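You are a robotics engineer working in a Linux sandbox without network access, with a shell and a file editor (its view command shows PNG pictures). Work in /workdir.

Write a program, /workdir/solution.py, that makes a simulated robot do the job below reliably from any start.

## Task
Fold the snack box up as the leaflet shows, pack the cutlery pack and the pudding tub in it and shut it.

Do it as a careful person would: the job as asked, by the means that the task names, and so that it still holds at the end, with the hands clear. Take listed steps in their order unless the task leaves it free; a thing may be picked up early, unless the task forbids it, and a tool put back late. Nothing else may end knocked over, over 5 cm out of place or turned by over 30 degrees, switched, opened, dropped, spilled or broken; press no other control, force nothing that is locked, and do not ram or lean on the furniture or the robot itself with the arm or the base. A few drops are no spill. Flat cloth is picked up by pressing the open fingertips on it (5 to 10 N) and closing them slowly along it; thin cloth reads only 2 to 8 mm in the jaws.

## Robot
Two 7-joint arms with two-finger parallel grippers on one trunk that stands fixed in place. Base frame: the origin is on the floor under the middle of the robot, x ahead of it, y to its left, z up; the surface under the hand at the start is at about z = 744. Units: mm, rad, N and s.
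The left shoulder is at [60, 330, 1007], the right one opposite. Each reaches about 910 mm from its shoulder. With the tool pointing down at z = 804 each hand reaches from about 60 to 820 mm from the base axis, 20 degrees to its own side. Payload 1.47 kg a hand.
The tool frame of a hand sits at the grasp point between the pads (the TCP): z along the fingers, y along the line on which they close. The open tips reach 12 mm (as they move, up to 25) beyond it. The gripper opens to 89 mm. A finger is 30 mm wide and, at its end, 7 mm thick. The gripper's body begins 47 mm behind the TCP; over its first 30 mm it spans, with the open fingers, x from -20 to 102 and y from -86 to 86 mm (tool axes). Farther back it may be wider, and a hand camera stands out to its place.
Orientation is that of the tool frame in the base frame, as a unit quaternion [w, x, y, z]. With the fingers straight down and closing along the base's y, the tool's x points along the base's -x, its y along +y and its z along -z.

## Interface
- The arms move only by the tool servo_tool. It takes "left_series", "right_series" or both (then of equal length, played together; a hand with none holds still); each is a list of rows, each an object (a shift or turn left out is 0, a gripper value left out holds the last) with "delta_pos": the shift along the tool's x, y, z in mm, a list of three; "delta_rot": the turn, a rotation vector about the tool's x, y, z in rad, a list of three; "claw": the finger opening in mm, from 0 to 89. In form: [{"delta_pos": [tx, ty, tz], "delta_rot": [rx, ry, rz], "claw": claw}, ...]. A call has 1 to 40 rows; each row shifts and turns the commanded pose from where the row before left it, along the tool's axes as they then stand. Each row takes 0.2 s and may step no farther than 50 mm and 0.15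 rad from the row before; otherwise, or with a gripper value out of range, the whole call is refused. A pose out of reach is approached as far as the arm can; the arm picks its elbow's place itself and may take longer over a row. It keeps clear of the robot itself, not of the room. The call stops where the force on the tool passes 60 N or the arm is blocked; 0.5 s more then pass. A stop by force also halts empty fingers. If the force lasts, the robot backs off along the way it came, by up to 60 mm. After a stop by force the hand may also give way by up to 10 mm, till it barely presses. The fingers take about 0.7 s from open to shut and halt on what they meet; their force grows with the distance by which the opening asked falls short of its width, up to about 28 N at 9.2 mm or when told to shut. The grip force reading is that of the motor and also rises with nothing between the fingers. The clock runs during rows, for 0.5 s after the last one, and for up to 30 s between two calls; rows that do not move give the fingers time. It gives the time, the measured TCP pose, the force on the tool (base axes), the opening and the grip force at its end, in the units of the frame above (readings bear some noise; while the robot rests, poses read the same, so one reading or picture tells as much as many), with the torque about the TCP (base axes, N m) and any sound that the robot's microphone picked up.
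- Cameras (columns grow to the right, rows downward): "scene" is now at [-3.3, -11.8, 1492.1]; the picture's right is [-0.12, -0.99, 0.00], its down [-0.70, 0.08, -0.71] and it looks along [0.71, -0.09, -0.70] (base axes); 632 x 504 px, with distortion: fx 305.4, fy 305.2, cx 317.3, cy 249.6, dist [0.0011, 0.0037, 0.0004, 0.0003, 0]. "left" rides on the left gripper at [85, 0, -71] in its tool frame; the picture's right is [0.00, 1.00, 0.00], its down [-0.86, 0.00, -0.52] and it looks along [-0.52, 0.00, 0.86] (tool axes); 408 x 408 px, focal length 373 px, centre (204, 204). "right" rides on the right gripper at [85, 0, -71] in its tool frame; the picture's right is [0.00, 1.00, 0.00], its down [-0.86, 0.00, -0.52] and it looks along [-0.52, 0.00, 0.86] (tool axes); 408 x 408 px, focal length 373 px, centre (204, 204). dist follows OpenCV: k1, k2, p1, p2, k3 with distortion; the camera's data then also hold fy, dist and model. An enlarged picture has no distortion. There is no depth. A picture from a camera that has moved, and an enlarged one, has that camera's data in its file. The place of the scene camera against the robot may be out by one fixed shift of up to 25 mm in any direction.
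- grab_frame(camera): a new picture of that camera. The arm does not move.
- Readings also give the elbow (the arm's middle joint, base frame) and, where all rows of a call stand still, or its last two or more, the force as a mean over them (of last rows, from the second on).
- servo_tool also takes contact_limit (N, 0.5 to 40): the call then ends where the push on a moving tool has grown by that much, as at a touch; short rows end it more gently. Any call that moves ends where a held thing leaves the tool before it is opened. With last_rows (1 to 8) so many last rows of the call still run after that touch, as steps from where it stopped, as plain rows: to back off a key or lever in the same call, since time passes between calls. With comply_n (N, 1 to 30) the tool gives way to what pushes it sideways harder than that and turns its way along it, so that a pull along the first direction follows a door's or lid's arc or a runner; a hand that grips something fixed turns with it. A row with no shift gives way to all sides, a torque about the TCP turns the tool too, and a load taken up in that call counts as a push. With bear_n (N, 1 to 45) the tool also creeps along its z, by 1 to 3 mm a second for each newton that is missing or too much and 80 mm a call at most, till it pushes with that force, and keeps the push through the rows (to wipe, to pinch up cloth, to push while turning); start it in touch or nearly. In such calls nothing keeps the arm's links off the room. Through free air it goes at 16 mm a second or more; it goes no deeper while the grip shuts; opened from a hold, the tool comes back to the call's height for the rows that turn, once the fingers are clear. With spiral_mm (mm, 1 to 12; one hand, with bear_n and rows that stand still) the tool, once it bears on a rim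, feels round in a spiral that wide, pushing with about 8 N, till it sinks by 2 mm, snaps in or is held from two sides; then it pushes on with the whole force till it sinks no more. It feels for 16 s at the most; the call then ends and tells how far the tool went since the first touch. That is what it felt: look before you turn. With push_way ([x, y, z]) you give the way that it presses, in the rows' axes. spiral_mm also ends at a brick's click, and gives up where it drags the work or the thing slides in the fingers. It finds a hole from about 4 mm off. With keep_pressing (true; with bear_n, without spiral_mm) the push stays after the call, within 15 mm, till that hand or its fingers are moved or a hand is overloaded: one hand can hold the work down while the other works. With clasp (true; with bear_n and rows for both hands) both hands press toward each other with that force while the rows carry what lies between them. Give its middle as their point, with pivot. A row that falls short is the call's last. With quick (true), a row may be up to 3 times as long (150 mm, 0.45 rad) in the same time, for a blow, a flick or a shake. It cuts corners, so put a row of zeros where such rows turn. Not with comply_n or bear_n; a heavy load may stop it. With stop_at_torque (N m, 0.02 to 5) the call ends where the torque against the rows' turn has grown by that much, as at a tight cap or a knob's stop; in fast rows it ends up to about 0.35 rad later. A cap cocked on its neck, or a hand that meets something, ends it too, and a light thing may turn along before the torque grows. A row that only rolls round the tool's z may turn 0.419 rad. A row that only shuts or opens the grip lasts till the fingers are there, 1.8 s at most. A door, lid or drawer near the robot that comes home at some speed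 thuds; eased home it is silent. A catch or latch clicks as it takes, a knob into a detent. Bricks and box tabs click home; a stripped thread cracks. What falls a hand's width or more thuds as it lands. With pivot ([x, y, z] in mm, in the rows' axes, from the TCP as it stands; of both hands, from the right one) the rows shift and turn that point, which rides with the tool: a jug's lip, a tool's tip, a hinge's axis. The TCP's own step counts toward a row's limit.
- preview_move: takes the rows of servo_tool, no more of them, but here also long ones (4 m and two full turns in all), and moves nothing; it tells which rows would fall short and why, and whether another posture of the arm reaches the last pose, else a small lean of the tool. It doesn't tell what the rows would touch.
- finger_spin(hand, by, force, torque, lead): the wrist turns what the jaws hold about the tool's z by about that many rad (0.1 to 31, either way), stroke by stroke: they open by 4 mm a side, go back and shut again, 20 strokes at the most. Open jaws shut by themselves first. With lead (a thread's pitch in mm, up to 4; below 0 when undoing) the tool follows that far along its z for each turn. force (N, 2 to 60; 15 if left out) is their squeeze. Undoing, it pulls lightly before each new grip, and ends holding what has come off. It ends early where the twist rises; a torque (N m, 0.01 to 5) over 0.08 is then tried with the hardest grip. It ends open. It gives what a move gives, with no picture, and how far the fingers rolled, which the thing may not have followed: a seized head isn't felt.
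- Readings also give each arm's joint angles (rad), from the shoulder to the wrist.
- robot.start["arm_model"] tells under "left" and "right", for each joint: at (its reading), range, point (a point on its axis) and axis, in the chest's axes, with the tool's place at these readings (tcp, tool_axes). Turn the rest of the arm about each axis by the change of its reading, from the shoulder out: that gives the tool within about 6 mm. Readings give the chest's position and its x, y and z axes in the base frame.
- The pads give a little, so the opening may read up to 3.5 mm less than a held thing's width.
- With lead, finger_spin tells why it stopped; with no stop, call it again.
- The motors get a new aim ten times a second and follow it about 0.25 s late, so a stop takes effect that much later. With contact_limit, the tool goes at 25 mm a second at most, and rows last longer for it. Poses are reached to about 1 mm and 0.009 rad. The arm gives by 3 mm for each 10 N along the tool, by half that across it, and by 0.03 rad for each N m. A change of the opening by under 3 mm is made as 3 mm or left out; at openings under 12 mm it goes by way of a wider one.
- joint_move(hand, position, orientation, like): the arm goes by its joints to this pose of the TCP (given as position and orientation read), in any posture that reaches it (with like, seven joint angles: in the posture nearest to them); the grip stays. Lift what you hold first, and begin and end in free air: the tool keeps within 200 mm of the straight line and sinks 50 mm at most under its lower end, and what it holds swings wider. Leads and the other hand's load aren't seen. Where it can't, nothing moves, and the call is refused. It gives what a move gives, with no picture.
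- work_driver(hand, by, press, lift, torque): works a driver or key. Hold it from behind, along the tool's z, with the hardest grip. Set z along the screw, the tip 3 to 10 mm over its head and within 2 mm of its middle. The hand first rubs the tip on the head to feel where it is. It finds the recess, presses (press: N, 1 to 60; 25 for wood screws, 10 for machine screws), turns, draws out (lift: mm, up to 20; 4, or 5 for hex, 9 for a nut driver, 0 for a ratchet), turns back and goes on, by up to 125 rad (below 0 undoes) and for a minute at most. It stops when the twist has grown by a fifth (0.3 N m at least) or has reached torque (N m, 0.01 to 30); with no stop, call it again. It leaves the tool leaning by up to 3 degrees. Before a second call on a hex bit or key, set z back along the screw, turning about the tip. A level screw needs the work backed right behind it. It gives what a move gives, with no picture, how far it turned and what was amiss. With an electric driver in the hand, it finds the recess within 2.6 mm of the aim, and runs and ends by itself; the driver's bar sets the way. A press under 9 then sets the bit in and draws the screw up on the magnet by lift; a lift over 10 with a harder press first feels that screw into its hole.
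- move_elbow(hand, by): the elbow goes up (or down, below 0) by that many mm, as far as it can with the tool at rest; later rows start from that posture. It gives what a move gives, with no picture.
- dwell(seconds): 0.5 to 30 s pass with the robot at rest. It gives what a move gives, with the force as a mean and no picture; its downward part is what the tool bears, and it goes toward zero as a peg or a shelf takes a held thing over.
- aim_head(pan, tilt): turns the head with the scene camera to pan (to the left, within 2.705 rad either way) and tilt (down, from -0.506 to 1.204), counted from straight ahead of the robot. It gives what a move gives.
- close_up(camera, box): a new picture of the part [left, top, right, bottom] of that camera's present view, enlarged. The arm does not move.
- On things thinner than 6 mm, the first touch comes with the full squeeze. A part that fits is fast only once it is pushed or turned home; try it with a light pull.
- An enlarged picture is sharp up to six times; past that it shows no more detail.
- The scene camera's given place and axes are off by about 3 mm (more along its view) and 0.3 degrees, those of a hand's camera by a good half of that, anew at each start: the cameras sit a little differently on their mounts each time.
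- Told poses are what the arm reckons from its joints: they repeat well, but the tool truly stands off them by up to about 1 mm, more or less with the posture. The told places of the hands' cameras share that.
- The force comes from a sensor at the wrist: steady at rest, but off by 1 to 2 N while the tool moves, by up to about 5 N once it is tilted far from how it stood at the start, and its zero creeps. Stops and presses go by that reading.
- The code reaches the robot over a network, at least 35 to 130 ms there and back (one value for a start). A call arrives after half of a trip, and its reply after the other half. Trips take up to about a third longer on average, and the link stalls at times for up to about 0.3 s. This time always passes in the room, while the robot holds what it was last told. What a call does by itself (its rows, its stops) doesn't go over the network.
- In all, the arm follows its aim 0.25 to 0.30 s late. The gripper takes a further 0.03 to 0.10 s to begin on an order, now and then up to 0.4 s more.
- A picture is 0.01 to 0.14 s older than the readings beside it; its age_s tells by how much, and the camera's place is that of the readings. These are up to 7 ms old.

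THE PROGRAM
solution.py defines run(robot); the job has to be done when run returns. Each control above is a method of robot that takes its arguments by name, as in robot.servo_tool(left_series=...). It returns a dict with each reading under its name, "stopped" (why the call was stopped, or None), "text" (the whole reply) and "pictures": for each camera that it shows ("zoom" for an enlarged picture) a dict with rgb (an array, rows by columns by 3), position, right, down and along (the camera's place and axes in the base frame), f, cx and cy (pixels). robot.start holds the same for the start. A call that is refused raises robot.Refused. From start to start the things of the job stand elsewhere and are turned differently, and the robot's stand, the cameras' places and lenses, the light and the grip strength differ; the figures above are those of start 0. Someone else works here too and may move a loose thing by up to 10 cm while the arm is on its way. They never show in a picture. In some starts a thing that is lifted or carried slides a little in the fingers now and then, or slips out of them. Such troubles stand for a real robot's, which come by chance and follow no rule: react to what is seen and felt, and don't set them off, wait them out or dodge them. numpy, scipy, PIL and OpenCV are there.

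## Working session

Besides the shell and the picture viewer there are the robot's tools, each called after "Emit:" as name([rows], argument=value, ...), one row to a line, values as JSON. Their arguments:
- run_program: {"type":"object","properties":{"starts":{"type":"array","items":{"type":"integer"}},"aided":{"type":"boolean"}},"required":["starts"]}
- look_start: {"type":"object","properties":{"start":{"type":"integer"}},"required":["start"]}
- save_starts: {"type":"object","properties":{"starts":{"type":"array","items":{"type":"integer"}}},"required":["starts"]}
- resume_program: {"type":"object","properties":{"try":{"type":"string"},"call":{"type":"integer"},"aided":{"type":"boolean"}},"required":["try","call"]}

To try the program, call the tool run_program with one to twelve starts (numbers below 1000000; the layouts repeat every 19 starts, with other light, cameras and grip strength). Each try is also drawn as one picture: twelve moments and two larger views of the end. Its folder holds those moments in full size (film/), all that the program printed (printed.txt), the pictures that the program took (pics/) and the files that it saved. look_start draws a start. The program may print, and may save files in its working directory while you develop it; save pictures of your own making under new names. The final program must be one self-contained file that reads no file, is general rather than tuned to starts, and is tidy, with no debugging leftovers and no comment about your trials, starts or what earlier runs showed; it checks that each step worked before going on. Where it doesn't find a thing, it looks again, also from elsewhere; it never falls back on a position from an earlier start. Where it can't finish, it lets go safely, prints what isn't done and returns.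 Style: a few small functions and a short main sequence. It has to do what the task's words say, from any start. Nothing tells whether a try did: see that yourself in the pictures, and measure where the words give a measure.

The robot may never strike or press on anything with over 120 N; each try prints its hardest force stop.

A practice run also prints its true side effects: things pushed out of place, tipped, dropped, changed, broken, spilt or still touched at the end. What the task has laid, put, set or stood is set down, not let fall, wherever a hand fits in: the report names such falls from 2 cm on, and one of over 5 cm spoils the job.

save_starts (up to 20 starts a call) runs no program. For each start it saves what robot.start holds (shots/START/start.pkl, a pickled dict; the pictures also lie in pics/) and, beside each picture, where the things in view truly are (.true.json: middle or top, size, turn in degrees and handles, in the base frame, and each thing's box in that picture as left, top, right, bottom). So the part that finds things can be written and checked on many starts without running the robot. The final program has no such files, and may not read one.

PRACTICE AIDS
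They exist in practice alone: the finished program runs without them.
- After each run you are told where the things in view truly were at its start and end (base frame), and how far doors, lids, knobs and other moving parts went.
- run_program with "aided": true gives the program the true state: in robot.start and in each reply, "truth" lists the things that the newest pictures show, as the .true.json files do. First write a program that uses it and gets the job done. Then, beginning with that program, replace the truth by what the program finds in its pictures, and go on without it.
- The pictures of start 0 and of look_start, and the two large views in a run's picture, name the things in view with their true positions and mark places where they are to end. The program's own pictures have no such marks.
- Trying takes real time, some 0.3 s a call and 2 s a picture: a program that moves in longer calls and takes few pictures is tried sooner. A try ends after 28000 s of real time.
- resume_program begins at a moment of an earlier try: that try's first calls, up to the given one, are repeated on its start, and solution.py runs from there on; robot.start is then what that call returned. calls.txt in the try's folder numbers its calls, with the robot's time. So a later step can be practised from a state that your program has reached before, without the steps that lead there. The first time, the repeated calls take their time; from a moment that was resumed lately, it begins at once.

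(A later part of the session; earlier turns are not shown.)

Emit:
run_program(starts=[212,218,42,52], aided=true)

```text
start 212: the program ran to its end; ended at 1046 s after 863 calls; force stops 0; side effects: none; picture: runs/149_start212/film.png
truly, at the start (base frame, mm): snack box middle [547.0, -224.0, 734.0], turned -104.0 degrees; cutlery pack middle [583.0, 107.0, 750.0], turned -34.0 degrees; snack box inside top [551.0, -225.0, 735.0], turned -104.0 degrees; pudding tub middle [720.0, 110.0, 759.0], turned -122.0 degrees; snack box right front ear middle [432.0, -324.0, 734.0], turned to -0.0 degrees (shut 90.0, open 0.0); snack box right outer wall middle [516.0, -352.0, 734.0], turned to -0.0 degrees (shut 90.0, open 0.0); snack box right wall top middle [508.0, -385.0, 734.0], turned to -0.0 degrees (shut 90.0, open 0.0); snack box front wall middle [461.0, -203.0, 734.0], turned to 0.0 degrees (shut 90.0, open 0.0); snack box right inner wall middle [500.0, -416.0, 734.0], turned to 0.0 degrees (shut 90.0, open 0.0); white kitchen board middle [634.0, 123.0, 737.0], turned -122.0 degrees; snack box left front ear middle [492.0, -82.0, 734.0], turned to -0.0 degrees (shut 90.0, open 0.0); snack box left inner wall middle [595.0, -32.0, 734.0], turned to 0.0 degrees (shut 90.0, open 0.0); snack box left wall top middle [587.0, -64.0, 734.0], turned to 0.0 degrees (shut 90.0, open 0.0); snack box right back ear middle [603.0, -366.0, 734.0], turned to 0.0 degrees (shut 90.0, open 0.0); snack box left outer wall middle [579.0, -96.0, 734.0], turned to -0.0 degrees (shut 90.0, open 0.0); snack box back wall middle [634.0, -245.0, 734.0], turned to -0.0 degrees (shut 90.0, open 0.0)
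truly, at the end (base frame, mm): snack box middle [548.0, -223.0, 735.0], turned -104.0 degrees; cutlery pack middle [583.0, 107.0, 750.0], turned -34.0 degrees; snack box inside top [552.0, -224.0, 736.0], turned -104.0 degrees; pudding tub middle [726.0, 111.0, 759.0], turned -119.0 degrees; white kitchen board middle [634.0, 123.0, 737.0], turned -122.0 degrees; snack box left inner wall middle [595.0, -31.0, 735.0], turned to -0.0 degrees (shut 90.0, open 0.0); snack box left wall top middle [588.0, -63.0, 735.0], turned to -0.0 degrees (shut 90.0, open 0.0); snack box left back ear middle [663.0, -124.0, 735.0], turned to 0.0 degrees (shut 90.0, open 0.0); snack box left outer wall middle [580.0, -95.0, 735.0], turned to 0.0 degrees (shut 90.0, open 0.0); snack box left lid wing middle [750.0, -154.0, 735.0], turned to 0.0 degrees (shut 90.0, open 0.0); snack box left front ear middle [492.0, -82.0, 735.0], turned to 0.0 degrees (shut 90.0, open 0.0); snack box back wall middle [635.0, -245.0, 734.0], turned to -0.0 degrees (shut 90.0, open 0.0); snack box lid middle [721.0, -266.0, 735.0], turned to 0.0 degrees (shut 90.0, open 0.0); snack box front wall middle [461.0, -202.0, 735.0], turned to 0.0 degrees (shut 90.0, open 0.0); snack box tuck flap middle [803.0, -286.0, 735.0], turned to -0.0 degrees (shut 90.0, open 0.0); snack box right inner wall middle [501.0, -416.0, 735.0], turned to -0.0 degrees (shut 90.0, open 0.0)
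truly, parts that move: snack box right front ear turns from 90 (shut) to 0 (open) degrees: -0 at the start, -0 to -0 on the way, 0 at the end; snack box right outer wall turns from 90 (shut) to 0 (open) degrees: -0 at the start, -0 to -0 on the way, 0 at the end; snack box right wall top turns from 90 (shut) to 0 (open) degrees: -0 at the start, -0 to -0 on the way, -0 at the end; snack box front wall turns from 90 (shut) to 0 (open) degrees: 0 at the start, 0 to 0 on the way, 0 at the end; snack box right inner wall turns from 90 (shut) to 0 (open) degrees: 0 at the start, 0 to 0 on the way, -0 at the end; snack box left front ear turns from 90 (shut) to 0 (open) degrees: -0 at the start, -0 to -0 on the way, 0 at the end; snack box left inner wall turns from 90 (shut) to 0 (open) degrees: 0 at the start, 0 to 0 on the way, -0 at the end; snack box left wall top turns from 90 (shut) to 0 (open) degrees: 0 at the start, 0 to 0 on the way, -0 at the end

start 218: the program ran to its end; ended at 836 s after 722 calls; force stops 0; side effects: none; picture: runs/149_start218/film.png
truly, at the start (base frame, mm): snack box middle [439.0, -170.0, 742.0], turned -31.0 degrees; cutlery pack middle [537.0, 278.0, 758.0], turned 154.0 degrees; snack box inside top [441.0, -166.0, 743.0], turned -31.0 degrees; pudding tub middle [401.0, 256.0, 767.0], turned 66.0 degrees; snack box right inner wall middle [609.0, -271.0, 742.0], turned to 0.0 degrees (shut 90.0, open 0.0); snack box right wall top middle [581.0, -254.0, 742.0], turned to -0.0 degrees (shut 90.0, open 0.0); snack box right outer wall middle [553.0, -237.0, 742.0], turned to -0.0 degrees (shut 90.0, open 0.0); snack box right front ear middle [501.0, -309.0, 742.0], turned to -0.0 degrees (shut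 90.0, open 0.0); snack box right back ear middle [591.0, -158.0, 742.0], turned to 0.0 degrees (shut 90.0, open 0.0); snack box front wall middle [393.0, -247.0, 742.0], turned to 0.0 degrees (shut 90.0, open 0.0); white kitchen board middle [489.0, 255.0, 745.0], turned 66.0 degrees; snack box back wall middle [485.0, -93.0, 742.0], turned to -0.0 degrees (shut 90.0, open 0.0); snack box right lid wing middle [630.0, -75.0, 742.0], turned to 0.0 degrees (shut 90.0, open 0.0); snack box left lid wing middle [431.0, 44.0, 742.0], turned to 0.0 degrees (shut 90.0, open 0.0); snack box tuck flap middle [574.0, 56.0, 742.0], turned to -0.0 degrees (shut 90.0, open 0.0); snack box lid middle [530.0, -17.0, 742.0], turned to 0.0 degrees (shut 90.0, open 0.0)
truly, at the end (base frame, mm): snack box middle [439.0, -170.0, 742.0], turned -31.0 degrees; cutlery pack middle [537.0, 278.0, 758.0], turned 154.0 degrees; snack box inside top [441.0, -166.0, 743.0], turned -31.0 degrees; pudding tub middle [407.0, 260.0, 767.0], turned 67.0 degrees; white kitchen board middle [489.0, 255.0, 745.0], turned 66.0 degrees; snack box left lid wing middle [431.0, 44.0, 742.0], turned to 0.0 degrees (shut 90.0, open 0.0); snack box tuck flap middle [574.0, 57.0, 742.0], turned to 0.0 degrees (shut 90.0, open 0.0); snack box left back ear middle [377.0, -31.0, 742.0], turned to 0.0 degrees (shut 90.0, open 0.0); snack box lid middle [530.0, -17.0, 742.0], turned to -0.0 degrees (shut 90.0, open 0.0); snack box front wall middle [394.0, -246.0, 742.0], turned to 0.0 degrees (shut 90.0, open 0.0); snack box right front ear middle [501.0, -309.0, 742.0], turned to 0.0 degrees (shut 90.0, open 0.0); snack box left inner wall middle [269.0, -69.0, 742.0], turned to -0.0 degrees (shut 90.0, open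 0.0); snack box back wall middle [485.0, -93.0, 742.0], turned to 0.0 degrees (shut 90.0, open 0.0); snack box left wall top middle [297.0, -85.0, 742.0], turned to -0.0 degrees (shut 90.0, open 0.0); snack box left outer wall middle [326.0, -102.0, 742.0], turned to 0.0 degrees (shut 90.0, open 0.0); snack box right outer wall middle [553.0, -237.0, 742.0], turned to 0.0 degrees (shut 90.0, open 0.0)
truly, parts that move: snack box right inner wall turns from 90 (shut) to 0 (open) degrees: 0 at the start, 0 to 0 on the way, -0 at the end; snack box right wall top turns from 90 (shut) to 0 (open) degrees: -0 at the start, -0 to -0 on the way, -0 at the end; snack box right outer wall turns from 90 (shut) to 0 (open) degrees: -0 at the start, -0 to -0 on the way, 0 at the end; snack box right front ear turns from 90 (shut) to 0 (open) degrees: -0 at the start, -0 to -0 on the way, 0 at the end; snack box right back ear turns from 90 (shut) to 0 (open) degrees: 0 at the start, 0 to 0 on the way, 0 at the end; snack box front wall turns from 90 (shut) to 0 (open) degrees: 0 at the start, 0 to 0 on the way, 0 at the end; snack box back wall turns from 90 (shut) to 0 (open) degrees: -0 at the start, -0 to -0 on the way, 0 at the end; snack box right lid wing turns from 90 (shut) to 0 (open) degrees: 0 at the start, 0 to 0 on the way, 0 at the end

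start 42: the program ran to its end; ended at 654 s after 552 calls; force stops 0; side effects: none; picture: runs/149_start42/film.png
truly, at the start (base frame, mm): snack box middle [521.0, -176.0, 735.0], turned -95.0 degrees; cutlery pack middle [557.0, 112.0, 750.0], turned -25.0 degrees; snack box inside top [525.0, -177.0, 736.0], turned -95.0 degrees; pudding tub middle [692.0, 136.0, 760.0], turned -113.0 degrees; snack box right wall top middle [505.0, -341.0, 735.0], turned to 0.0 degrees (shut 90.0, open 0.0); snack box right outer wall middle [508.0, -308.0, 735.0], turned to -0.0 degrees (shut 90.0, open 0.0); snack box right inner wall middle [502.0, -373.0, 735.0], turned to 0.0 degrees (shut 90.0, open 0.0); snack box right back ear middle [596.0, -308.0, 735.0], turned to 0.0 degrees (shut 90.0, open 0.0); snack box right front ear middle [421.0, -292.0, 735.0], turned to -0.0 degrees (shut 90.0, open 0.0); white kitchen board middle [605.0, 135.0, 738.0], turned -113.0 degrees; snack box left inner wall middle [539.0, 21.0, 735.0], turned to 0.0 degrees (shut 90.0, open 0.0); snack box right lid wing middle [688.0, -309.0, 735.0], turned to 0.0 degrees (shut 90.0, open 0.0); snack box back wall middle [610.0, -185.0, 735.0], turned to -0.0 degrees (shut 90.0, open 0.0); snack box left wall top middle [536.0, -12.0, 735.0], turned to 0.0 degrees (shut 90.0, open 0.0); snack box left front ear middle [445.0, -44.0, 735.0], turned to -0.0 degrees (shut 90.0, open 0.0); snack box front wall middle [432.0, -168.0, 735.0], turned to 0.0 degrees (shut 90.0, open 0.0)
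truly, at the end (base frame, mm): snack box middle [521.0, -176.0, 735.0], turned -95.0 degrees; cutlery pack middle [557.0, 112.0, 750.0], turned -25.0 degrees; snack box inside top [525.0, -176.0, 736.0], turned -95.0 degrees; pudding tub middle [696.0, 143.0, 760.0], turned -118.0 degrees; white kitchen board middle [605.0, 135.0, 738.0], turned -113.0 degrees; snack box left inner wall middle [540.0, 21.0, 735.0], turned to -0.0 degrees (shut 90.0, open 0.0); snack box left back ear middle [621.0, -60.0, 735.0], turned to 0.0 degrees (shut 90.0, open 0.0); snack box left wall top middle [537.0, -11.0, 735.0], turned to -0.0 degrees (shut 90.0, open 0.0); snack box left lid wing middle [711.0, -78.0, 735.0], turned to 0.0 degrees (shut 90.0, open 0.0); snack box left outer wall middle [534.0, -44.0, 735.0], turned to 0.0 degrees (shut 90.0, open 0.0); snack box left front ear middle [446.0, -44.0, 735.0], turned to 0.0 degrees (shut 90.0, open 0.0); snack box lid middle [698.0, -193.0, 735.0], turned to -0.0 degrees (shut 90.0, open 0.0); snack box back wall middle [611.0, -184.0, 735.0], turned to -0.0 degrees (shut 90.0, open 0.0); snack box tuck flap middle [783.0, -201.0, 735.0], turned to 0.0 degrees (shut 90.0, open 0.0); snack box front wall middle [433.0, -167.0, 735.0], turned to 0.0 degrees (shut 90.0, open 0.0); snack box right front ear middle [422.0, -291.0, 735.0], turned to 0.0 degrees (shut 90.0, open 0.0)
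truly, parts that move: snack box right wall top turns from 90 (shut) to 0 (open) degrees: 0 at the start, 0 to 0 on the way, -0 at the end; snack box right outer wall turns from 90 (shut) to 0 (open) degrees: -0 at the start, -0 to -0 on the way, 0 at the end; snack box right inner wall turns from 90 (shut) to 0 (open) degrees: 0 at the start, 0 to 0 on the way, -0 at the end; snack box right back ear turns from 90 (shut) to 0 (open) degrees: 0 at the start, 0 to 0 on the way, 0 at the end; snack box right front ear turns from 90 (shut) to 0 (open) degrees: -0 at the start, -0 to -0 on the way, 0 at the end; snack box left inner wall turns from 90 (shut) to 0 (open) degrees: 0 at the start, 0 to 0 on the way, -0 at the end; snack box right lid wing turns from 90 (shut) to 0 (open) degrees: 0 at the start, 0 to 0 on the way, 0 at the end; snack box back wall turns from 90 (shut) to 0 (open) degrees: -0 at the start, -0 to -0 on the way, -0 at the end

start 52: the program ran to its end; ended at 667 s after 549 calls; force stops 0; side effects: none; picture: runs/149_start52/film.png
truly, at the start (base frame, mm): snack box middle [593.0, -206.0, 749.0], turned -66.0 degrees; cutlery pack middle [722.0, 286.0, 764.0], turned 115.0 degrees; snack box inside top [597.0, -204.0, 750.0], turned -66.0 degrees; pudding tub middle [603.0, 354.0, 774.0], turned 27.0 degrees; snack box left front ear middle [462.0, -128.0, 749.0], turned to -0.0 degrees (shut 90.0, open 0.0); snack box front wall middle [511.0, -242.0, 749.0], turned to 0.0 degrees (shut 90.0, open 0.0); snack box left outer wall middle [539.0, -85.0, 749.0], turned to -0.0 degrees (shut 90.0, open 0.0); snack box left wall top middle [525.0, -55.0, 749.0], turned to 0.0 degrees (shut 90.0, open 0.0);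 snack box left inner wall middle [512.0, -25.0, 749.0], turned to 0.0 degrees (shut 90.0, open 0.0); snack box left back ear middle [622.0, -56.0, 749.0], turned to 0.0 degrees (shut 90.0, open 0.0); snack box right front ear middle [564.0, -355.0, 749.0], turned to -0.0 degrees (shut 90.0, open 0.0); snack box back wall middle [675.0, -169.0, 749.0], turned to -0.0 degrees (shut 90.0, open 0.0); white kitchen board middle [671.0, 299.0, 752.0], turned 27.0 degrees; snack box right outer wall middle [647.0, -326.0, 749.0], turned to -0.0 degrees (shut 90.0, open 0.0); snack box right wall top middle [661.0, -356.0, 749.0], turned to -0.0 degrees (shut 90.0, open 0.0); snack box left lid wing middle [709.0, -26.0, 749.0], turned to 0.0 degrees (shut 90.0, open 0.0)
truly, at the end (base frame, mm): snack box middle [594.0, -205.0, 749.0], turned -66.0 degrees; cutlery pack middle [723.0, 286.0, 764.0], turned 115.0 degrees; snack box inside top [598.0, -203.0, 750.0], turned -66.0 degrees; pudding tub middle [604.0, 343.0, 774.0], turned 25.0 degrees; white kitchen board middle [671.0, 299.0, 752.0], turned 27.0 degrees; snack box right front ear middle [565.0, -354.0, 749.0], turned to 0.0 degrees (shut 90.0, open 0.0); snack box front wall middle [513.0, -242.0, 749.0], turned to 0.0 degrees (shut 90.0, open 0.0); snack box right outer wall middle [648.0, -325.0, 749.0], turned to 0.0 degrees (shut 90.0, open 0.0); snack box right wall top middle [662.0, -356.0, 749.0], turned to -0.0 degrees (shut 90.0, open 0.0); snack box right inner wall middle [675.0, -386.0, 749.0], turned to -0.0 degrees (shut 90.0, open 0.0); snack box left inner wall middle [513.0, -24.0, 749.0], turned to -0.0 degrees (shut 90.0, open 0.0); snack box left lid wing middle [710.0, -26.0, 749.0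], turned to 0.0 degrees (shut 90.0, open 0.0); snack box right back ear middle [725.0, -282.0, 749.0], turned to 0.0 degrees (shut 90.0, open 0.0); snack box left back ear middle [623.0, -55.0, 749.0], turned to 0.0 degrees (shut 90.0, open 0.0); snack box left wall top middle [526.0, -54.0, 749.0], turned to -0.0 degrees (shut 90.0, open 0.0); snack box left front ear middle [463.0, -128.0, 749.0], turned to 0.0 degrees (shut 90.0, open 0.0)
truly, parts that move: snack box left front ear turns from 90 (shut) to 0 (open) degrees: -0 at the start, -0 to -0 on the way, 0 at the end; snack box front wall turns from 90 (shut) to 0 (open) degrees: 0 at the start, 0 to 0 on the way, 0 at the end; snack box left outer wall turns from 90 (shut) to 0 (open) degrees: -0 at the start, -0 to -0 on the way, 0 at the end; snack box left wall top turns from 90 (shut) to 0 (open) degrees: 0 at the start, 0 to 0 on the way, -0 at the end; snack box left inner wall turns from 90 (shut) to 0 (open) degrees: 0 at the start, 0 to 0 on the way, -0 at the end; snack box left back ear turns from 90 (shut) to 0 (open) degrees: 0 at the start, 0 to 0 on the way, 0 at the end; snack box right front ear turns from 90 (shut) to 0 (open) degrees: -0 at the start, -0 to -0 on the way, 0 at the end; snack box back wall turns from 90 (shut) to 0 (open) degrees: -0 at the start, -0 to -0 on the way, -0 at the end
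```

```bash
cd /workdir; for d in runs/149_*; do echo "== $d"; grep -v '^#\|box \|bias\|END' $d/log.txt | cut -c1-220; done
```

```text
== runs/149_start212
R 53.70 n28 4,3,4,8,4,7,8,6,8,4,9,5,10,6: 0 0 1 0 f0.8
R 53.88 n23 3,3,6,7,4,4,4,3,6,6,4,4,12,10: 1 1 0 0 f0.9
R 53.69 n33 3,7,8,6,4,4,7,6,4,7,8,6,10,10: 0 0 0 0 f0.9
R 53.56 n32 2,7,5,4,3,4,6,6,7,5,6,4,10,8: 0 0 -1 -1 f0.6
R 53.57 n28 7,5,4,4,10,4,4,4,3,2,6,5,11,9: 1 0 0 1 f1.0
== runs/149_start218
R 54.43 n27 6,2,6,5,5,2,4,7,6,4,5,6,12,7: 1 1 0 1 f0.6
R 54.68 n19 0,0,7,4,4,4,4,6,5,2,5,4,10,7: 0 0 0 0 f0.4
R 54.48 n20 5,5,3,6,3,8,5,4,5,8,4,5,11,8: 0 1 0 0 f0.9
R 54.54 n23 8,6,3,6,4,10,6,2,2,9,4,2,10,8: 0 0 1 0 f0.7
R 54.50 n24 4,3,8,4,5,4,7,3,8,5,4,6,12,7: 1 0 0 0 f0.8
== runs/149_start42
R 54.32 n15 0,1,6,4,3,2,0,0,0,2,10,6,12,10: 0 0 0 0 f1.0
R 54.52 n14 2,0,1,2,3,2,2,2,4,2,7,4,12,7: -16 -31 -30 -30 f0.0
R 54.00 n10 2,0,2,0,0,0,0,0,10,7: -5 -6 -6 -7 f1.0
R 53.73 n13 2,1,1,0,1,2,0,1,2,8,7,12,13: -2 -2 -2 -2 f1.4
R 53.80 n30 1,0,4,4,4,9,4,3,9,8,2,4,10,8: -2 -3 -2 -2 f0.9
== runs/149_start52
R 55.02 n14 5,1,0,1,1,6,2,0,7,4,2,2,10,8: 0 0 -1 0 f0.8
R 54.77 n21 1,8,6,4,4,2,10,4,7,5,4,4,11,7: 1 0 0 -1 f0.6
R 54.76 n12 2,0,1,8,3,6,6,8,4,4,10,9: 0 0 0 0 f0.8
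R 54.68 n19 3,4,8,7,4,2,2,9,7,3,1,4,10,12: 0 0 0 0 f0.9
R 55.09 n12 3,1,0,1,0,4,5,4,4,4,11,7: 0 0 0 0 f0.8
```

```bash
cd /workdir && ls runs/149_start42/pics | grep left.png | tr '\n' ' '; grep -n "def orange_lid" -A14 src/b_vision.py; grep -n "def blue_lettering" -A12 src/b_vision.py; grep -n "def find_mark" -A32 src/b_vision.py; grep -n "def picture" -A6 src/d_eyes.py; cat mont.py
```

```text
000_left.png 029_left.png 031_left.png 126_left.png 128_left.png 131_left.png 133_left.png 135_left.png 145_left.png 148_left.png 230_left.png 233_left.png 235_left.png 237_left.png 239_left.png 249_left.png 251_left.png 310_left.png 312_left.png 314_left.png 316_left.png 319_left.png 328_left.png 330_left.png 404_left.png 406_left.png 408_left.png 410_left.png 413_left.png 422_left.png 424_left.png 585_left.png 587_left.png 590_left.png 592_left.png 594_left.png 147:def orange_lid(view, palette, kernel):
148-    """How clearly each pixel is redder than the card."""
149-    return (palette.tint(view.rgb)[..., 0] - palette.tints[2, 0]) / 0.22
150-
151-
152-def find_mark(view, palette, thing, z):
153-    """The middle and the bearing of the mark on top of a thing, or None."""
154-    def square(size):
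155-        return np.ones((1 + 2 * int(size / 2 * view.focal / (view.position[2] - z)),) * 2, np.uint8)
156-
157-    clarity, best = thing.mark(view, palette, square(9)), (9, None)
158-    for level in (0.7, 1, 1.4):
159-        mask = opened(clarity > level, 2)
160-        for blob in blobs(cv2.dilate(mask, square(thing.mark_gaps)), 100):
161-            points = view.on_level(np.argwhere(blob * mask)[:, ::-1], z)[:, :2].astype(np.float32)
138:def blue_lettering(view, palette, kernel):
139-    """How clearly each pixel is blue print on evenly white paper."""
140-    paper = cv2.morphologyEx(view.rgb, cv2.MORPH_CLOSE, kernel)
141-    even = (cv2.erode(paper, kernel) > 0.65 * cv2.dilate(paper, kernel)).all(-1)
142-    white = np.abs(palette.tint(paper)).max(-1) < 0.35
143-    red, blue = np.moveaxis(palette.tint(view.rgb) - palette.tint(paper), -1, 0)
144-    return even * white * np.minimum(blue / 0.09, (blue - red) / 0.16)
145-
146-
147-def orange_lid(view, palette, kernel):
148-    """How clearly each pixel is redder than the card."""
149-    return (palette.tint(view.rgb)[..., 0] - palette.tints[2, 0]) / 0.22
150-
152:def find_mark(view, palette, thing, z):
153-    """The middle and the bearing of the mark on top of a thing, or None."""
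154-    def square(size):
155-        return np.ones((1 + 2 * int(size / 2 * view.focal / (view.position[2] - z)),) * 2, np.uint8)
156-
157-    clarity, best = thing.mark(view, palette, square(9)), (9, None)
158-    for level in (0.7, 1, 1.4):
159-        mask = opened(clarity > level, 2)
160-        for blob in blobs(cv2.dilate(mask, square(thing.mark_gaps)), 100):
161-            points = view.on_level(np.argwhere(blob * mask)[:, ::-1], z)[:, :2].astype(np.float32)
162-            middle, size, angle = cv2.minAreaRect(points)
163-            misfit = np.abs(vec(min(size), 2 * cv2.minEnclosingCircle(points)[1]) - thing.mark_size).max()
164-            if misfit < best[0]:
165-                best = misfit, (vec(*middle, z), angle + 90 * (size[0] < size[1]))
166-    return best[1]
13:    def picture(self, camera):
14-        return View(self.robot.grab_frame(camera=camera)["pictures"][camera])
15-
16-    def close_up(self, points):
17-        pixels, size = self.scene.project(points), vec(*self.scene.rgb.shape[1::-1])
18-        corners = [*np.clip(pixels.min(0) - 12, 0, size - 40), *np.clip(pixels.max(0) + 12, 40, size)]
19-        return View(self.robot.close_up(camera="scene", box=list(map(int, corners)))["pictures"]["zoom"])
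import sys,glob
from PIL import Image, ImageDraw
def mont(files,out,cols=3,w=None):
    ims=[Image.open(f).convert('RGB') for f in files]
    if w: ims=[i.resize((w,int(i.height*w/i.width))) for i in ims]
    W=max(i.width for i in ims);H=max(i.height for i in ims)
    M=Image.new('RGB',(W*min(cols,len(ims)),H*((len(ims)+cols-1)//cols)))
    for k,i in enumerate(ims):
        ImageDraw.Draw(i).text((2,2),files[k].split('/')[-1],fill=(255,255,0))
        M.paste(i,(W*(k%cols),H*(k//cols)))
    M.save(out)
if __name__=='__main__':
    mont(sys.argv[3:],'m.png',int(sys.argv[1]),int(sys.argv[2]) or None)
```

```bash
cd /workdir && cd runs/149_start42/pics && python3 ../../../mont.py 4 300 126_left.png 128_left.png 230_left.png 233_left.png 310_left.png 312_left.png 404_left.png 406_left.png && mv m.png /workdir/m.png
```

```text
(no output)
```

View /workdir/m.png

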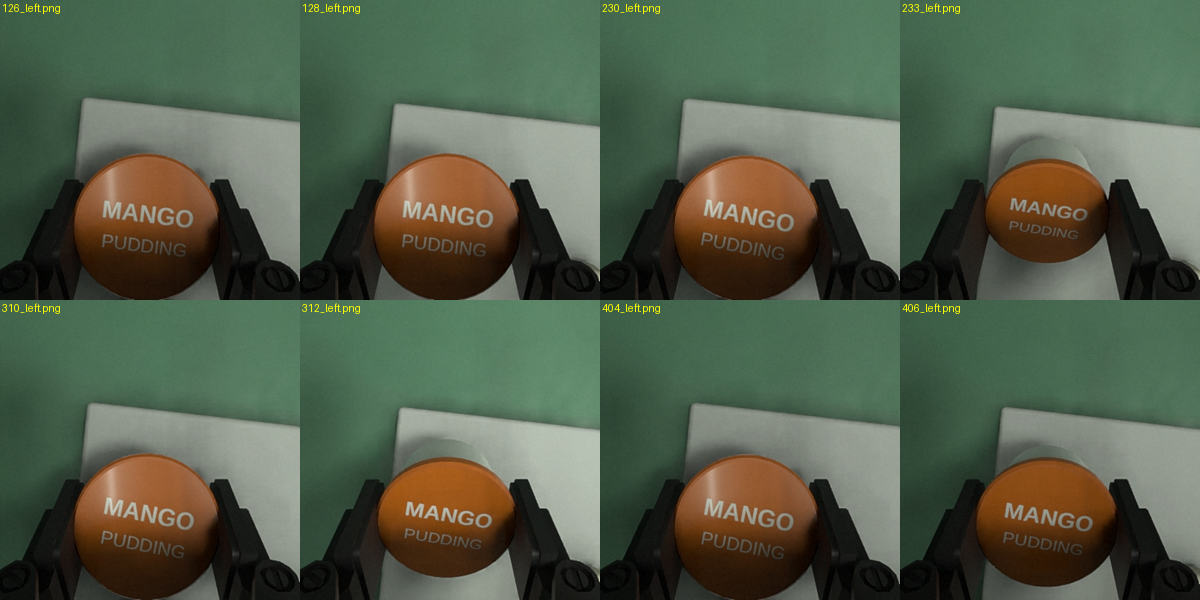

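```bash
cd /workdir && P=runs/149_start42/pics; Q=$(ls runs/149_start212/pics/*left.png | sed -n '4,5p'); R=$(ls runs/149_start52/pics/*left.png | sed -n '4,5p'); python3 mont.py 4 280 $P/235_left.png $P/314_left.png $P/319_left.png $P/413_left.png $P/585_left.png $P/587_left.png $P/590_left.png $P/594_left.png $Q $R; sed -n '228,236p;309,315p' runs/149_start42/calls.txt | cut -c1-200; grep -n "def tip_at" -A14 src/a_geometry.py
```

```text
228 279.9 s servo_tool
229 281.0 s dwell
230 282.1 s dwell
231 283.2 s dwell
232 284.3 s dwell
233 285.5 s servo_tool
234 286.6 s dwell
235 287.7 s dwell
236 288.8 s dwell
309 373.8 s dwell
310 374.9 s dwell
311 376.0 s dwell
312 377.4 s servo_tool
313 378.5 s dwell
314 379.6 s dwell
315 380.7 s dwell
71:def tip_at(point, out=0, front=0, camera=180, claw=0, spot=(0, 0)):
72-    """The pose that puts a spot (tool x, y) of the fingertips at a point, the hand leaning out and to the front."""
73-    R = rot(X, front) @ rot(Y, out) @ upright(camera)
74-    length = math.sqrt(55 ** 2 - (claw / 2 - 9) ** 2) - 29.8
75-    return Pose(vec(*point) - R @ vec(*spot, length), R, claw)
76-
77-
78-def turned(pose, pivot, axis, angle):
79-    Q, pivot = rot(axis, angle), vec(*pivot)
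80-    return Pose(pivot + Q @ (pose.p - pivot), Q @ pose.R, pose.claw)
81-
82-
83-def shifted(pose, u=0, v=0, z=0, claw=None):
84-    return Pose(pose.p + vec(u, v, z), pose.R, pose.claw if claw is None else claw)
85-
```

View /workdir/m.png

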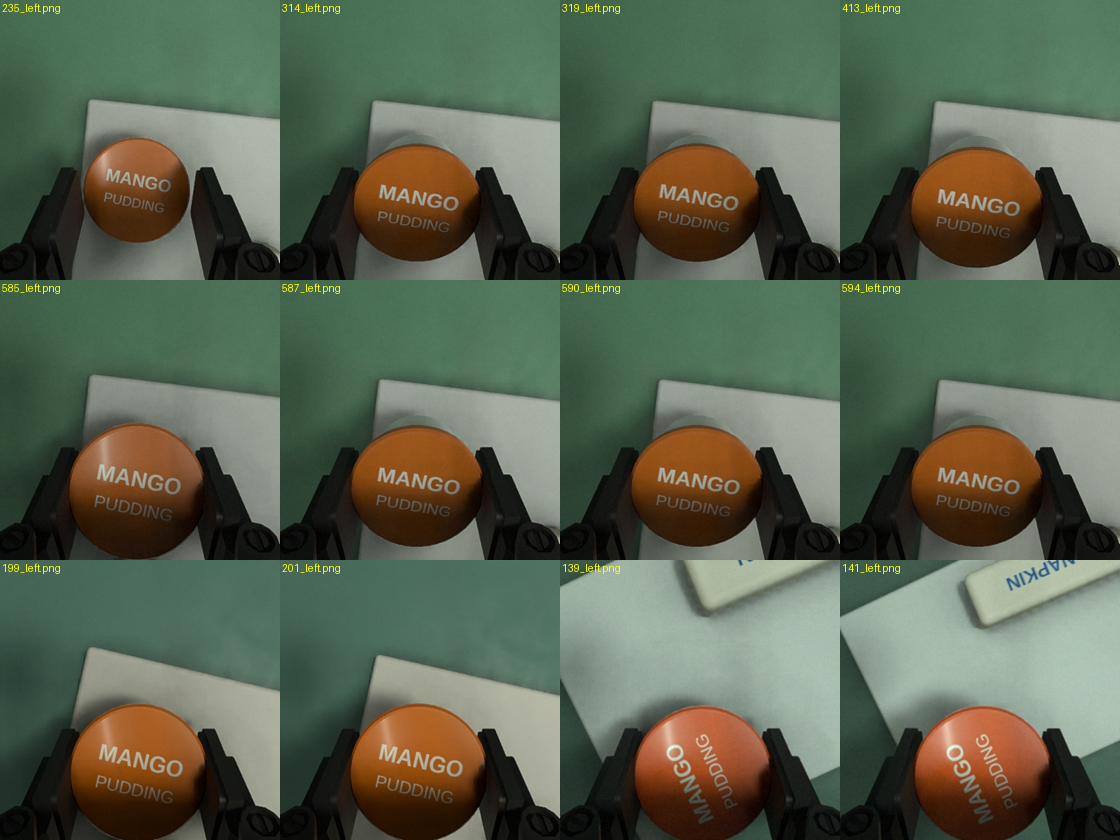

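```bash
cd /workdir && mv extra.py extra149.py && cp -r src src149 && cat src/[a-y]_*.py > solution.py && python3 -c "import solution" && awk 'length>120' solution.py | wc -l && wc -l solution.py && grep -n "truth\|open(\|pickle\|log(" solution.py; cp solution.py final150.py
```

```text
0
1523 solution.py
228:        log = np.log(rgb / self.white + self.floor)
```

Emit:
run_program(starts=[219,220,221,222,223,224,225,226,227,228])

```text
start 219: the program ran to its end; ended at 1178 s after 561 calls; force stops 0; side effects: none; picture: runs/150_start219/film.png
truly, at the start (base frame, mm): snack box middle [490.0, -201.0, 739.0], turned -92.0 degrees; cutlery pack middle [656.0, 57.0, 755.0], turned 11.0 degrees; snack box inside top [494.0, -201.0, 740.0], turned -92.0 degrees; pudding tub middle [751.0, 156.0, 764.0], turned -77.0 degrees; snack box left inner wall middle [498.0, -3.0, 739.0], turned to 0.0 degrees (shut 90.0, open 0.0); snack box left wall top middle [497.0, -36.0, 739.0], turned to 0.0 degrees (shut 90.0, open 0.0); snack box front wall middle [401.0, -197.0, 739.0], turned to 0.0 degrees (shut 90.0, open 0.0); snack box right outer wall middle [484.0, -333.0, 739.0], turned to -0.0 degrees (shut 90.0, open 0.0); snack box right front ear middle [397.0, -321.0, 739.0], turned to -0.0 degrees (shut 90.0, open 0.0); snack box right wall top middle [483.0, -366.0, 739.0], turned to -0.0 degrees (shut 90.0, open 0.0); snack box left outer wall middle [496.0, -69.0, 739.0], turned to -0.0 degrees (shut 90.0, open 0.0); snack box left front ear middle [407.0, -73.0, 739.0], turned to -0.0 degrees (shut 90.0, open 0.0); snack box back wall middle [579.0, -205.0, 739.0], turned to -0.0 degrees (shut 90.0, open 0.0); snack box right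 back ear middle [572.0, -329.0, 739.0], turned to 0.0 degrees (shut 90.0, open 0.0); snack box right inner wall middle [481.0, -399.0, 739.0], turned to 0.0 degrees (shut 90.0, open 0.0); snack box left back ear middle [583.0, -80.0, 739.0], turned to 0.0 degrees (shut 90.0, open 0.0)
truly, at the end (base frame, mm): snack box middle [458.0, -190.0, 739.0], turned -95.0 degrees; cutlery pack middle [494.0, -194.0, 749.0], turned -92.0 degrees; snack box inside top [462.0, -190.0, 740.0], turned -95.0 degrees; pudding tub middle [452.0, -190.0, 758.0], turned -68.0 degrees; snack box right wall top middle [451.0, -289.0, 801.0], turned to 88.4 degrees (shut 90.0, open 0.0); snack box left wall top middle [466.0, -92.0, 801.0], turned to 88.3 degrees (shut 90.0, open 0.0); snack box right outer wall middle [450.0, -291.0, 770.0], turned to 89.6 degrees (shut 90.0, open 0.0); snack box right inner wall middle [451.0, -286.0, 771.0], turned to 91.0 degrees (shut 90.0, open 0.0); snack box left front ear middle [434.0, -89.0, 769.0], turned to 89.5 degrees (shut 90.0, open 0.0); snack box left outer wall middle [467.0, -89.0, 770.0], turned to 89.6 degrees (shut 90.0, open 0.0); snack box right lid wing middle [451.0, -280.0, 776.0], turned to 95.2 degrees (shut 90.0, open 0.0); snack box left inner wall middle [466.0, -95.0, 771.0], turned to 91.0 degrees (shut 90.0, open 0.0); snack box left lid wing middle [465.0, -99.0, 776.0], turned to 93.3 degrees (shut 90.0, open 0.0); white kitchen board middle [681.0, 104.0, 742.0], turned -77.0 degrees; snack box lid middle [459.0, -190.0, 799.0], turned to 91.0 degrees (shut 90.0, open 0.0); snack box front wall middle [400.0, -185.0, 770.0], turned to 89.4 degrees (shut 90.0, open 0.0)
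truly, parts that move: snack box left inner wall turns from 90 (shut) to 0 (open) degrees: 0 at the start, -0.2 to 106.2 on the way, 91 at the end; snack box left wall top turns from 90 (shut) to 0 (open) degrees: 0 at the start, -0.4 to 103.7 on the way, 88.3 at the end; snack box front wall turns from 90 (shut) to 0 (open) degrees: 0 at the start, 0 to 146.4 on the way, 89.4 at the end; snack box right outer wall turns from 90 (shut) to 0 (open) degrees: -0 at the start, -0 to 90.5 on the way, 89.6 at the end; snack box right front ear turns from 90 (shut) to 0 (open) degrees: -0 at the start, -19.9 to 156.8 on the way, 89.6 at the end; snack box right wall top turns from 90 (shut) to 0 (open) degrees: -0 at the start, -0 to 103.6 on the way, 88.4 at the end; snack box left outer wall turns from 90 (shut) to 0 (open) degrees: -0 at the start, -1.7 to 90.5 on the way, 89.6 at the end; snack box left front ear turns from 90 (shut) to 0 (open) degrees: -0 at the start, -19.9 to 159.6 on the way, 89.5 at the end
The snack box is folded, packed and shut.

start 220: the program ran to its end; ended at 1125 s after 559 calls; force stops 0; side effects: none; picture: runs/150_start220/film.png
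truly, at the start (base frame, mm): snack box middle [315.0, -558.0, 750.0], turned -83.0 degrees; cutlery pack middle [599.0, -169.0, 765.0], turned 78.0 degrees; snack box inside top [319.0, -557.0, 751.0], turned -83.0 degrees; pudding tub middle [544.0, -43.0, 775.0], turned -10.0 degrees; snack box left outer wall middle [298.0, -427.0, 750.0], turned to -0.0 degrees (shut 90.0, open 0.0); snack box left wall top middle [294.0, -394.0, 750.0], turned to 0.0 degrees (shut 90.0, open 0.0); white kitchen board middle [565.0, -128.0, 753.0], turned -10.0 degrees; snack box left inner wall middle [289.0, -361.0, 750.0], turned to 0.0 degrees (shut 90.0, open 0.0); snack box left back ear middle [386.0, -423.0, 750.0], turned to 0.0 degrees (shut 90.0, open 0.0); snack box left front ear middle [212.0, -446.0, 750.0], turned to -0.0 degrees (shut 90.0, open 0.0); snack box front wall middle [226.0, -569.0, 750.0], turned to 0.0 degrees (shut 90.0, open 0.0); snack box back wall middle [403.0, -546.0, 750.0], turned to -0.0 degrees (shut 90.0, open 0.0); snack box left lid wing middle [478.0, -420.0, 750.0], turned to 0.0 degrees (shut 90.0, open 0.0); snack box lid middle [491.0, -535.0, 750.0], turned to 0.0 degrees (shut 90.0, open 0.0); snack box right back ear middle [417.0, -670.0, 750.0], turned to 0.0 degrees (shut 90.0, open 0.0); snack box tuck flap middle [576.0, -525.0, 750.0], turned to -0.0 degrees (shut 90.0, open 0.0)
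truly, at the end (base frame, mm): snack box middle [389.0, -339.0, 750.0], turned -92.0 degrees; cutlery pack middle [423.0, -337.0, 759.0], turned 90.0 degrees; snack box inside top [393.0, -339.0, 751.0], turned -92.0 degrees; pudding tub middle [383.0, -338.0, 769.0], turned 26.0 degrees; snack box right wall top middle [385.0, -437.0, 812.0], turned to 89.0 degrees (shut 90.0, open 0.0); snack box left wall top middle [394.0, -240.0, 812.0], turned to 88.4 degrees (shut 90.0, open 0.0); snack box right outer wall middle [385.0, -439.0, 781.0], turned to 89.6 degrees (shut 90.0, open 0.0); snack box right inner wall middle [385.0, -434.0, 781.0], turned to 90.3 degrees (shut 90.0, open 0.0); snack box left outer wall middle [394.0, -238.0, 781.0], turned to 89.6 degrees (shut 90.0, open 0.0); snack box right lid wing middle [385.0, -429.0, 786.0], turned to 95.7 degrees (shut 90.0, open 0.0); snack box left lid wing middle [393.0, -248.0, 786.0], turned to 94.6 degrees (shut 90.0, open 0.0); snack box left front ear middle [361.0, -239.0, 779.0], turned to 89.5 degrees (shut 90.0, open 0.0); white kitchen board middle [565.0, -128.0, 753.0], turned -10.0 degrees; leaflet middle [706.0, -647.0, 881.0], turned -104.0 degrees; snack box lid middle [389.0, -339.0, 810.0], turned to 91.0 degrees (shut 90.0, open 0.0); snack box back wall middle [447.0, -341.0, 781.0], turned to 91.0 degrees (shut 90.0, open 0.0)
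truly, parts that move: snack box left outer wall turns from 90 (shut) to 0 (open) degrees: -0 at the start, -2.5 to 90.4 on the way, 89.6 at the end; snack box left wall top turns from 90 (shut) to 0 (open) degrees: 0 at the start, -0.4 to 103.8 on the way, 88.4 at the end; snack box left inner wall turns from 90 (shut) to 0 (open) degrees: 0 at the start, -0.2 to 105.4 on the way, 90.9 at the end; snack box left back ear turns from 90 (shut) to 0 (open) degrees: 0 at the start, -17.7 to 155.1 on the way, 89.5 at the end; snack box left front ear turns from 90 (shut) to 0 (open) degrees: -0 at the start, -14.3 to 157.9 on the way, 89.5 at the end; snack box front wall turns from 90 (shut) to 0 (open) degrees: 0 at the start, 0 to 144.9 on the way, 89.4 at the end; snack box back wall turns from 90 (shut) to 0 (open) degrees: -0 at the start, -0 to 92.8 on the way, 91 at the end; snack box left lid wing turns from 90 (shut) to 0 (open) degrees: 0 at the start, 0 to 158.9 on the way, 94.6 at the end
The snack box is folded, packed and shut.

start 221: the program ran to its end; ended at 1178 s after 592 calls; force stops 0; side effects: none; picture: runs/150_start221/film.png
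truly, at the start (base frame, mm): snack box middle [617.0, -158.0, 746.0], turned -179.0 degrees; cutlery pack middle [749.0, 197.0, 762.0], turned -130.0 degrees; snack box inside top [617.0, -162.0, 747.0], turned -179.0 degrees; pudding tub middle [736.0, 60.0, 771.0], turned 142.0 degrees; snack box right wall top middle [451.0, -160.0, 746.0], turned to -0.0 degrees (shut 90.0, open 0.0); snack box right inner wall middle [419.0, -161.0, 746.0], turned to -0.0 degrees (shut 90.0, open 0.0); snack box right back ear middle [493.0, -248.0, 746.0], turned to 0.0 degrees (shut 90.0, open 0.0); snack box right outer wall middle [485.0, -160.0, 746.0], turned to -0.0 degrees (shut 90.0, open 0.0); snack box right lid wing middle [503.0, -339.0, 746.0], turned to 0.0 degrees (shut 90.0, open 0.0); snack box right front ear middle [491.0, -72.0, 746.0], turned to -0.0 degrees (shut 90.0, open 0.0); snack box back wall middle [618.0, -248.0, 746.0], turned to -0.0 degrees (shut 90.0, open 0.0); snack box lid middle [619.0, -336.0, 746.0], turned to 0.0 degrees (shut 90.0, open 0.0); snack box front wall middle [616.0, -69.0, 746.0], turned to 0.0 degrees (shut 90.0, open 0.0); snack box tuck flap middle [620.0, -421.0, 746.0], turned to -0.0 degrees (shut 90.0, open 0.0); snack box left back ear middle [742.0, -245.0, 746.0], turned to 0.0 degrees (shut 90.0, open 0.0); snack box left outer wall middle [749.0, -157.0, 746.0], turned to -0.0 degrees (shut 90.0, open 0.0)
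truly, at the end (base frame, mm): snack box middle [542.0, -191.0, 746.0], turned -98.0 degrees; cutlery pack middle [574.0, -194.0, 756.0], turned 85.0 degrees; snack box inside top [546.0, -192.0, 747.0], turned -98.0 degrees; pudding tub middle [534.0, -190.0, 765.0], turned 156.0 degrees; snack box right wall top middle [528.0, -289.0, 808.0], turned to 89.0 degrees (shut 90.0, open 0.0); snack box left wall top middle [555.0, -93.0, 808.0], turned to 88.6 degrees (shut 90.0, open 0.0); snack box right outer wall middle [528.0, -291.0, 778.0], turned to 89.6 degrees (shut 90.0, open 0.0); snack box left outer wall middle [556.0, -91.0, 778.0], turned to 89.6 degrees (shut 90.0, open 0.0); snack box left front ear middle [523.0, -89.0, 776.0], turned to 89.6 degrees (shut 90.0, open 0.0); snack box right inner wall middle [529.0, -286.0, 778.0], turned to 90.3 degrees (shut 90.0, open 0.0); snack box right lid wing middle [529.0, -281.0, 783.0], turned to 94.9 degrees (shut 90.0, open 0.0); snack box left inner wall middle [555.0, -96.0, 778.0], turned to 90.7 degrees (shut 90.0, open 0.0); snack box left lid wing middle [554.0, -101.0, 783.0], turned to 95.0 degrees (shut 90.0, open 0.0); white kitchen board middle [759.0, 144.0, 749.0], turned 142.0 degrees; snack box lid middle [542.0, -191.0, 806.0], turned to 90.9 degrees (shut 90.0, open 0.0); snack box front wall middle [483.0, -183.0, 777.0], turned to 89.4 degrees (shut 90.0, open 0.0)
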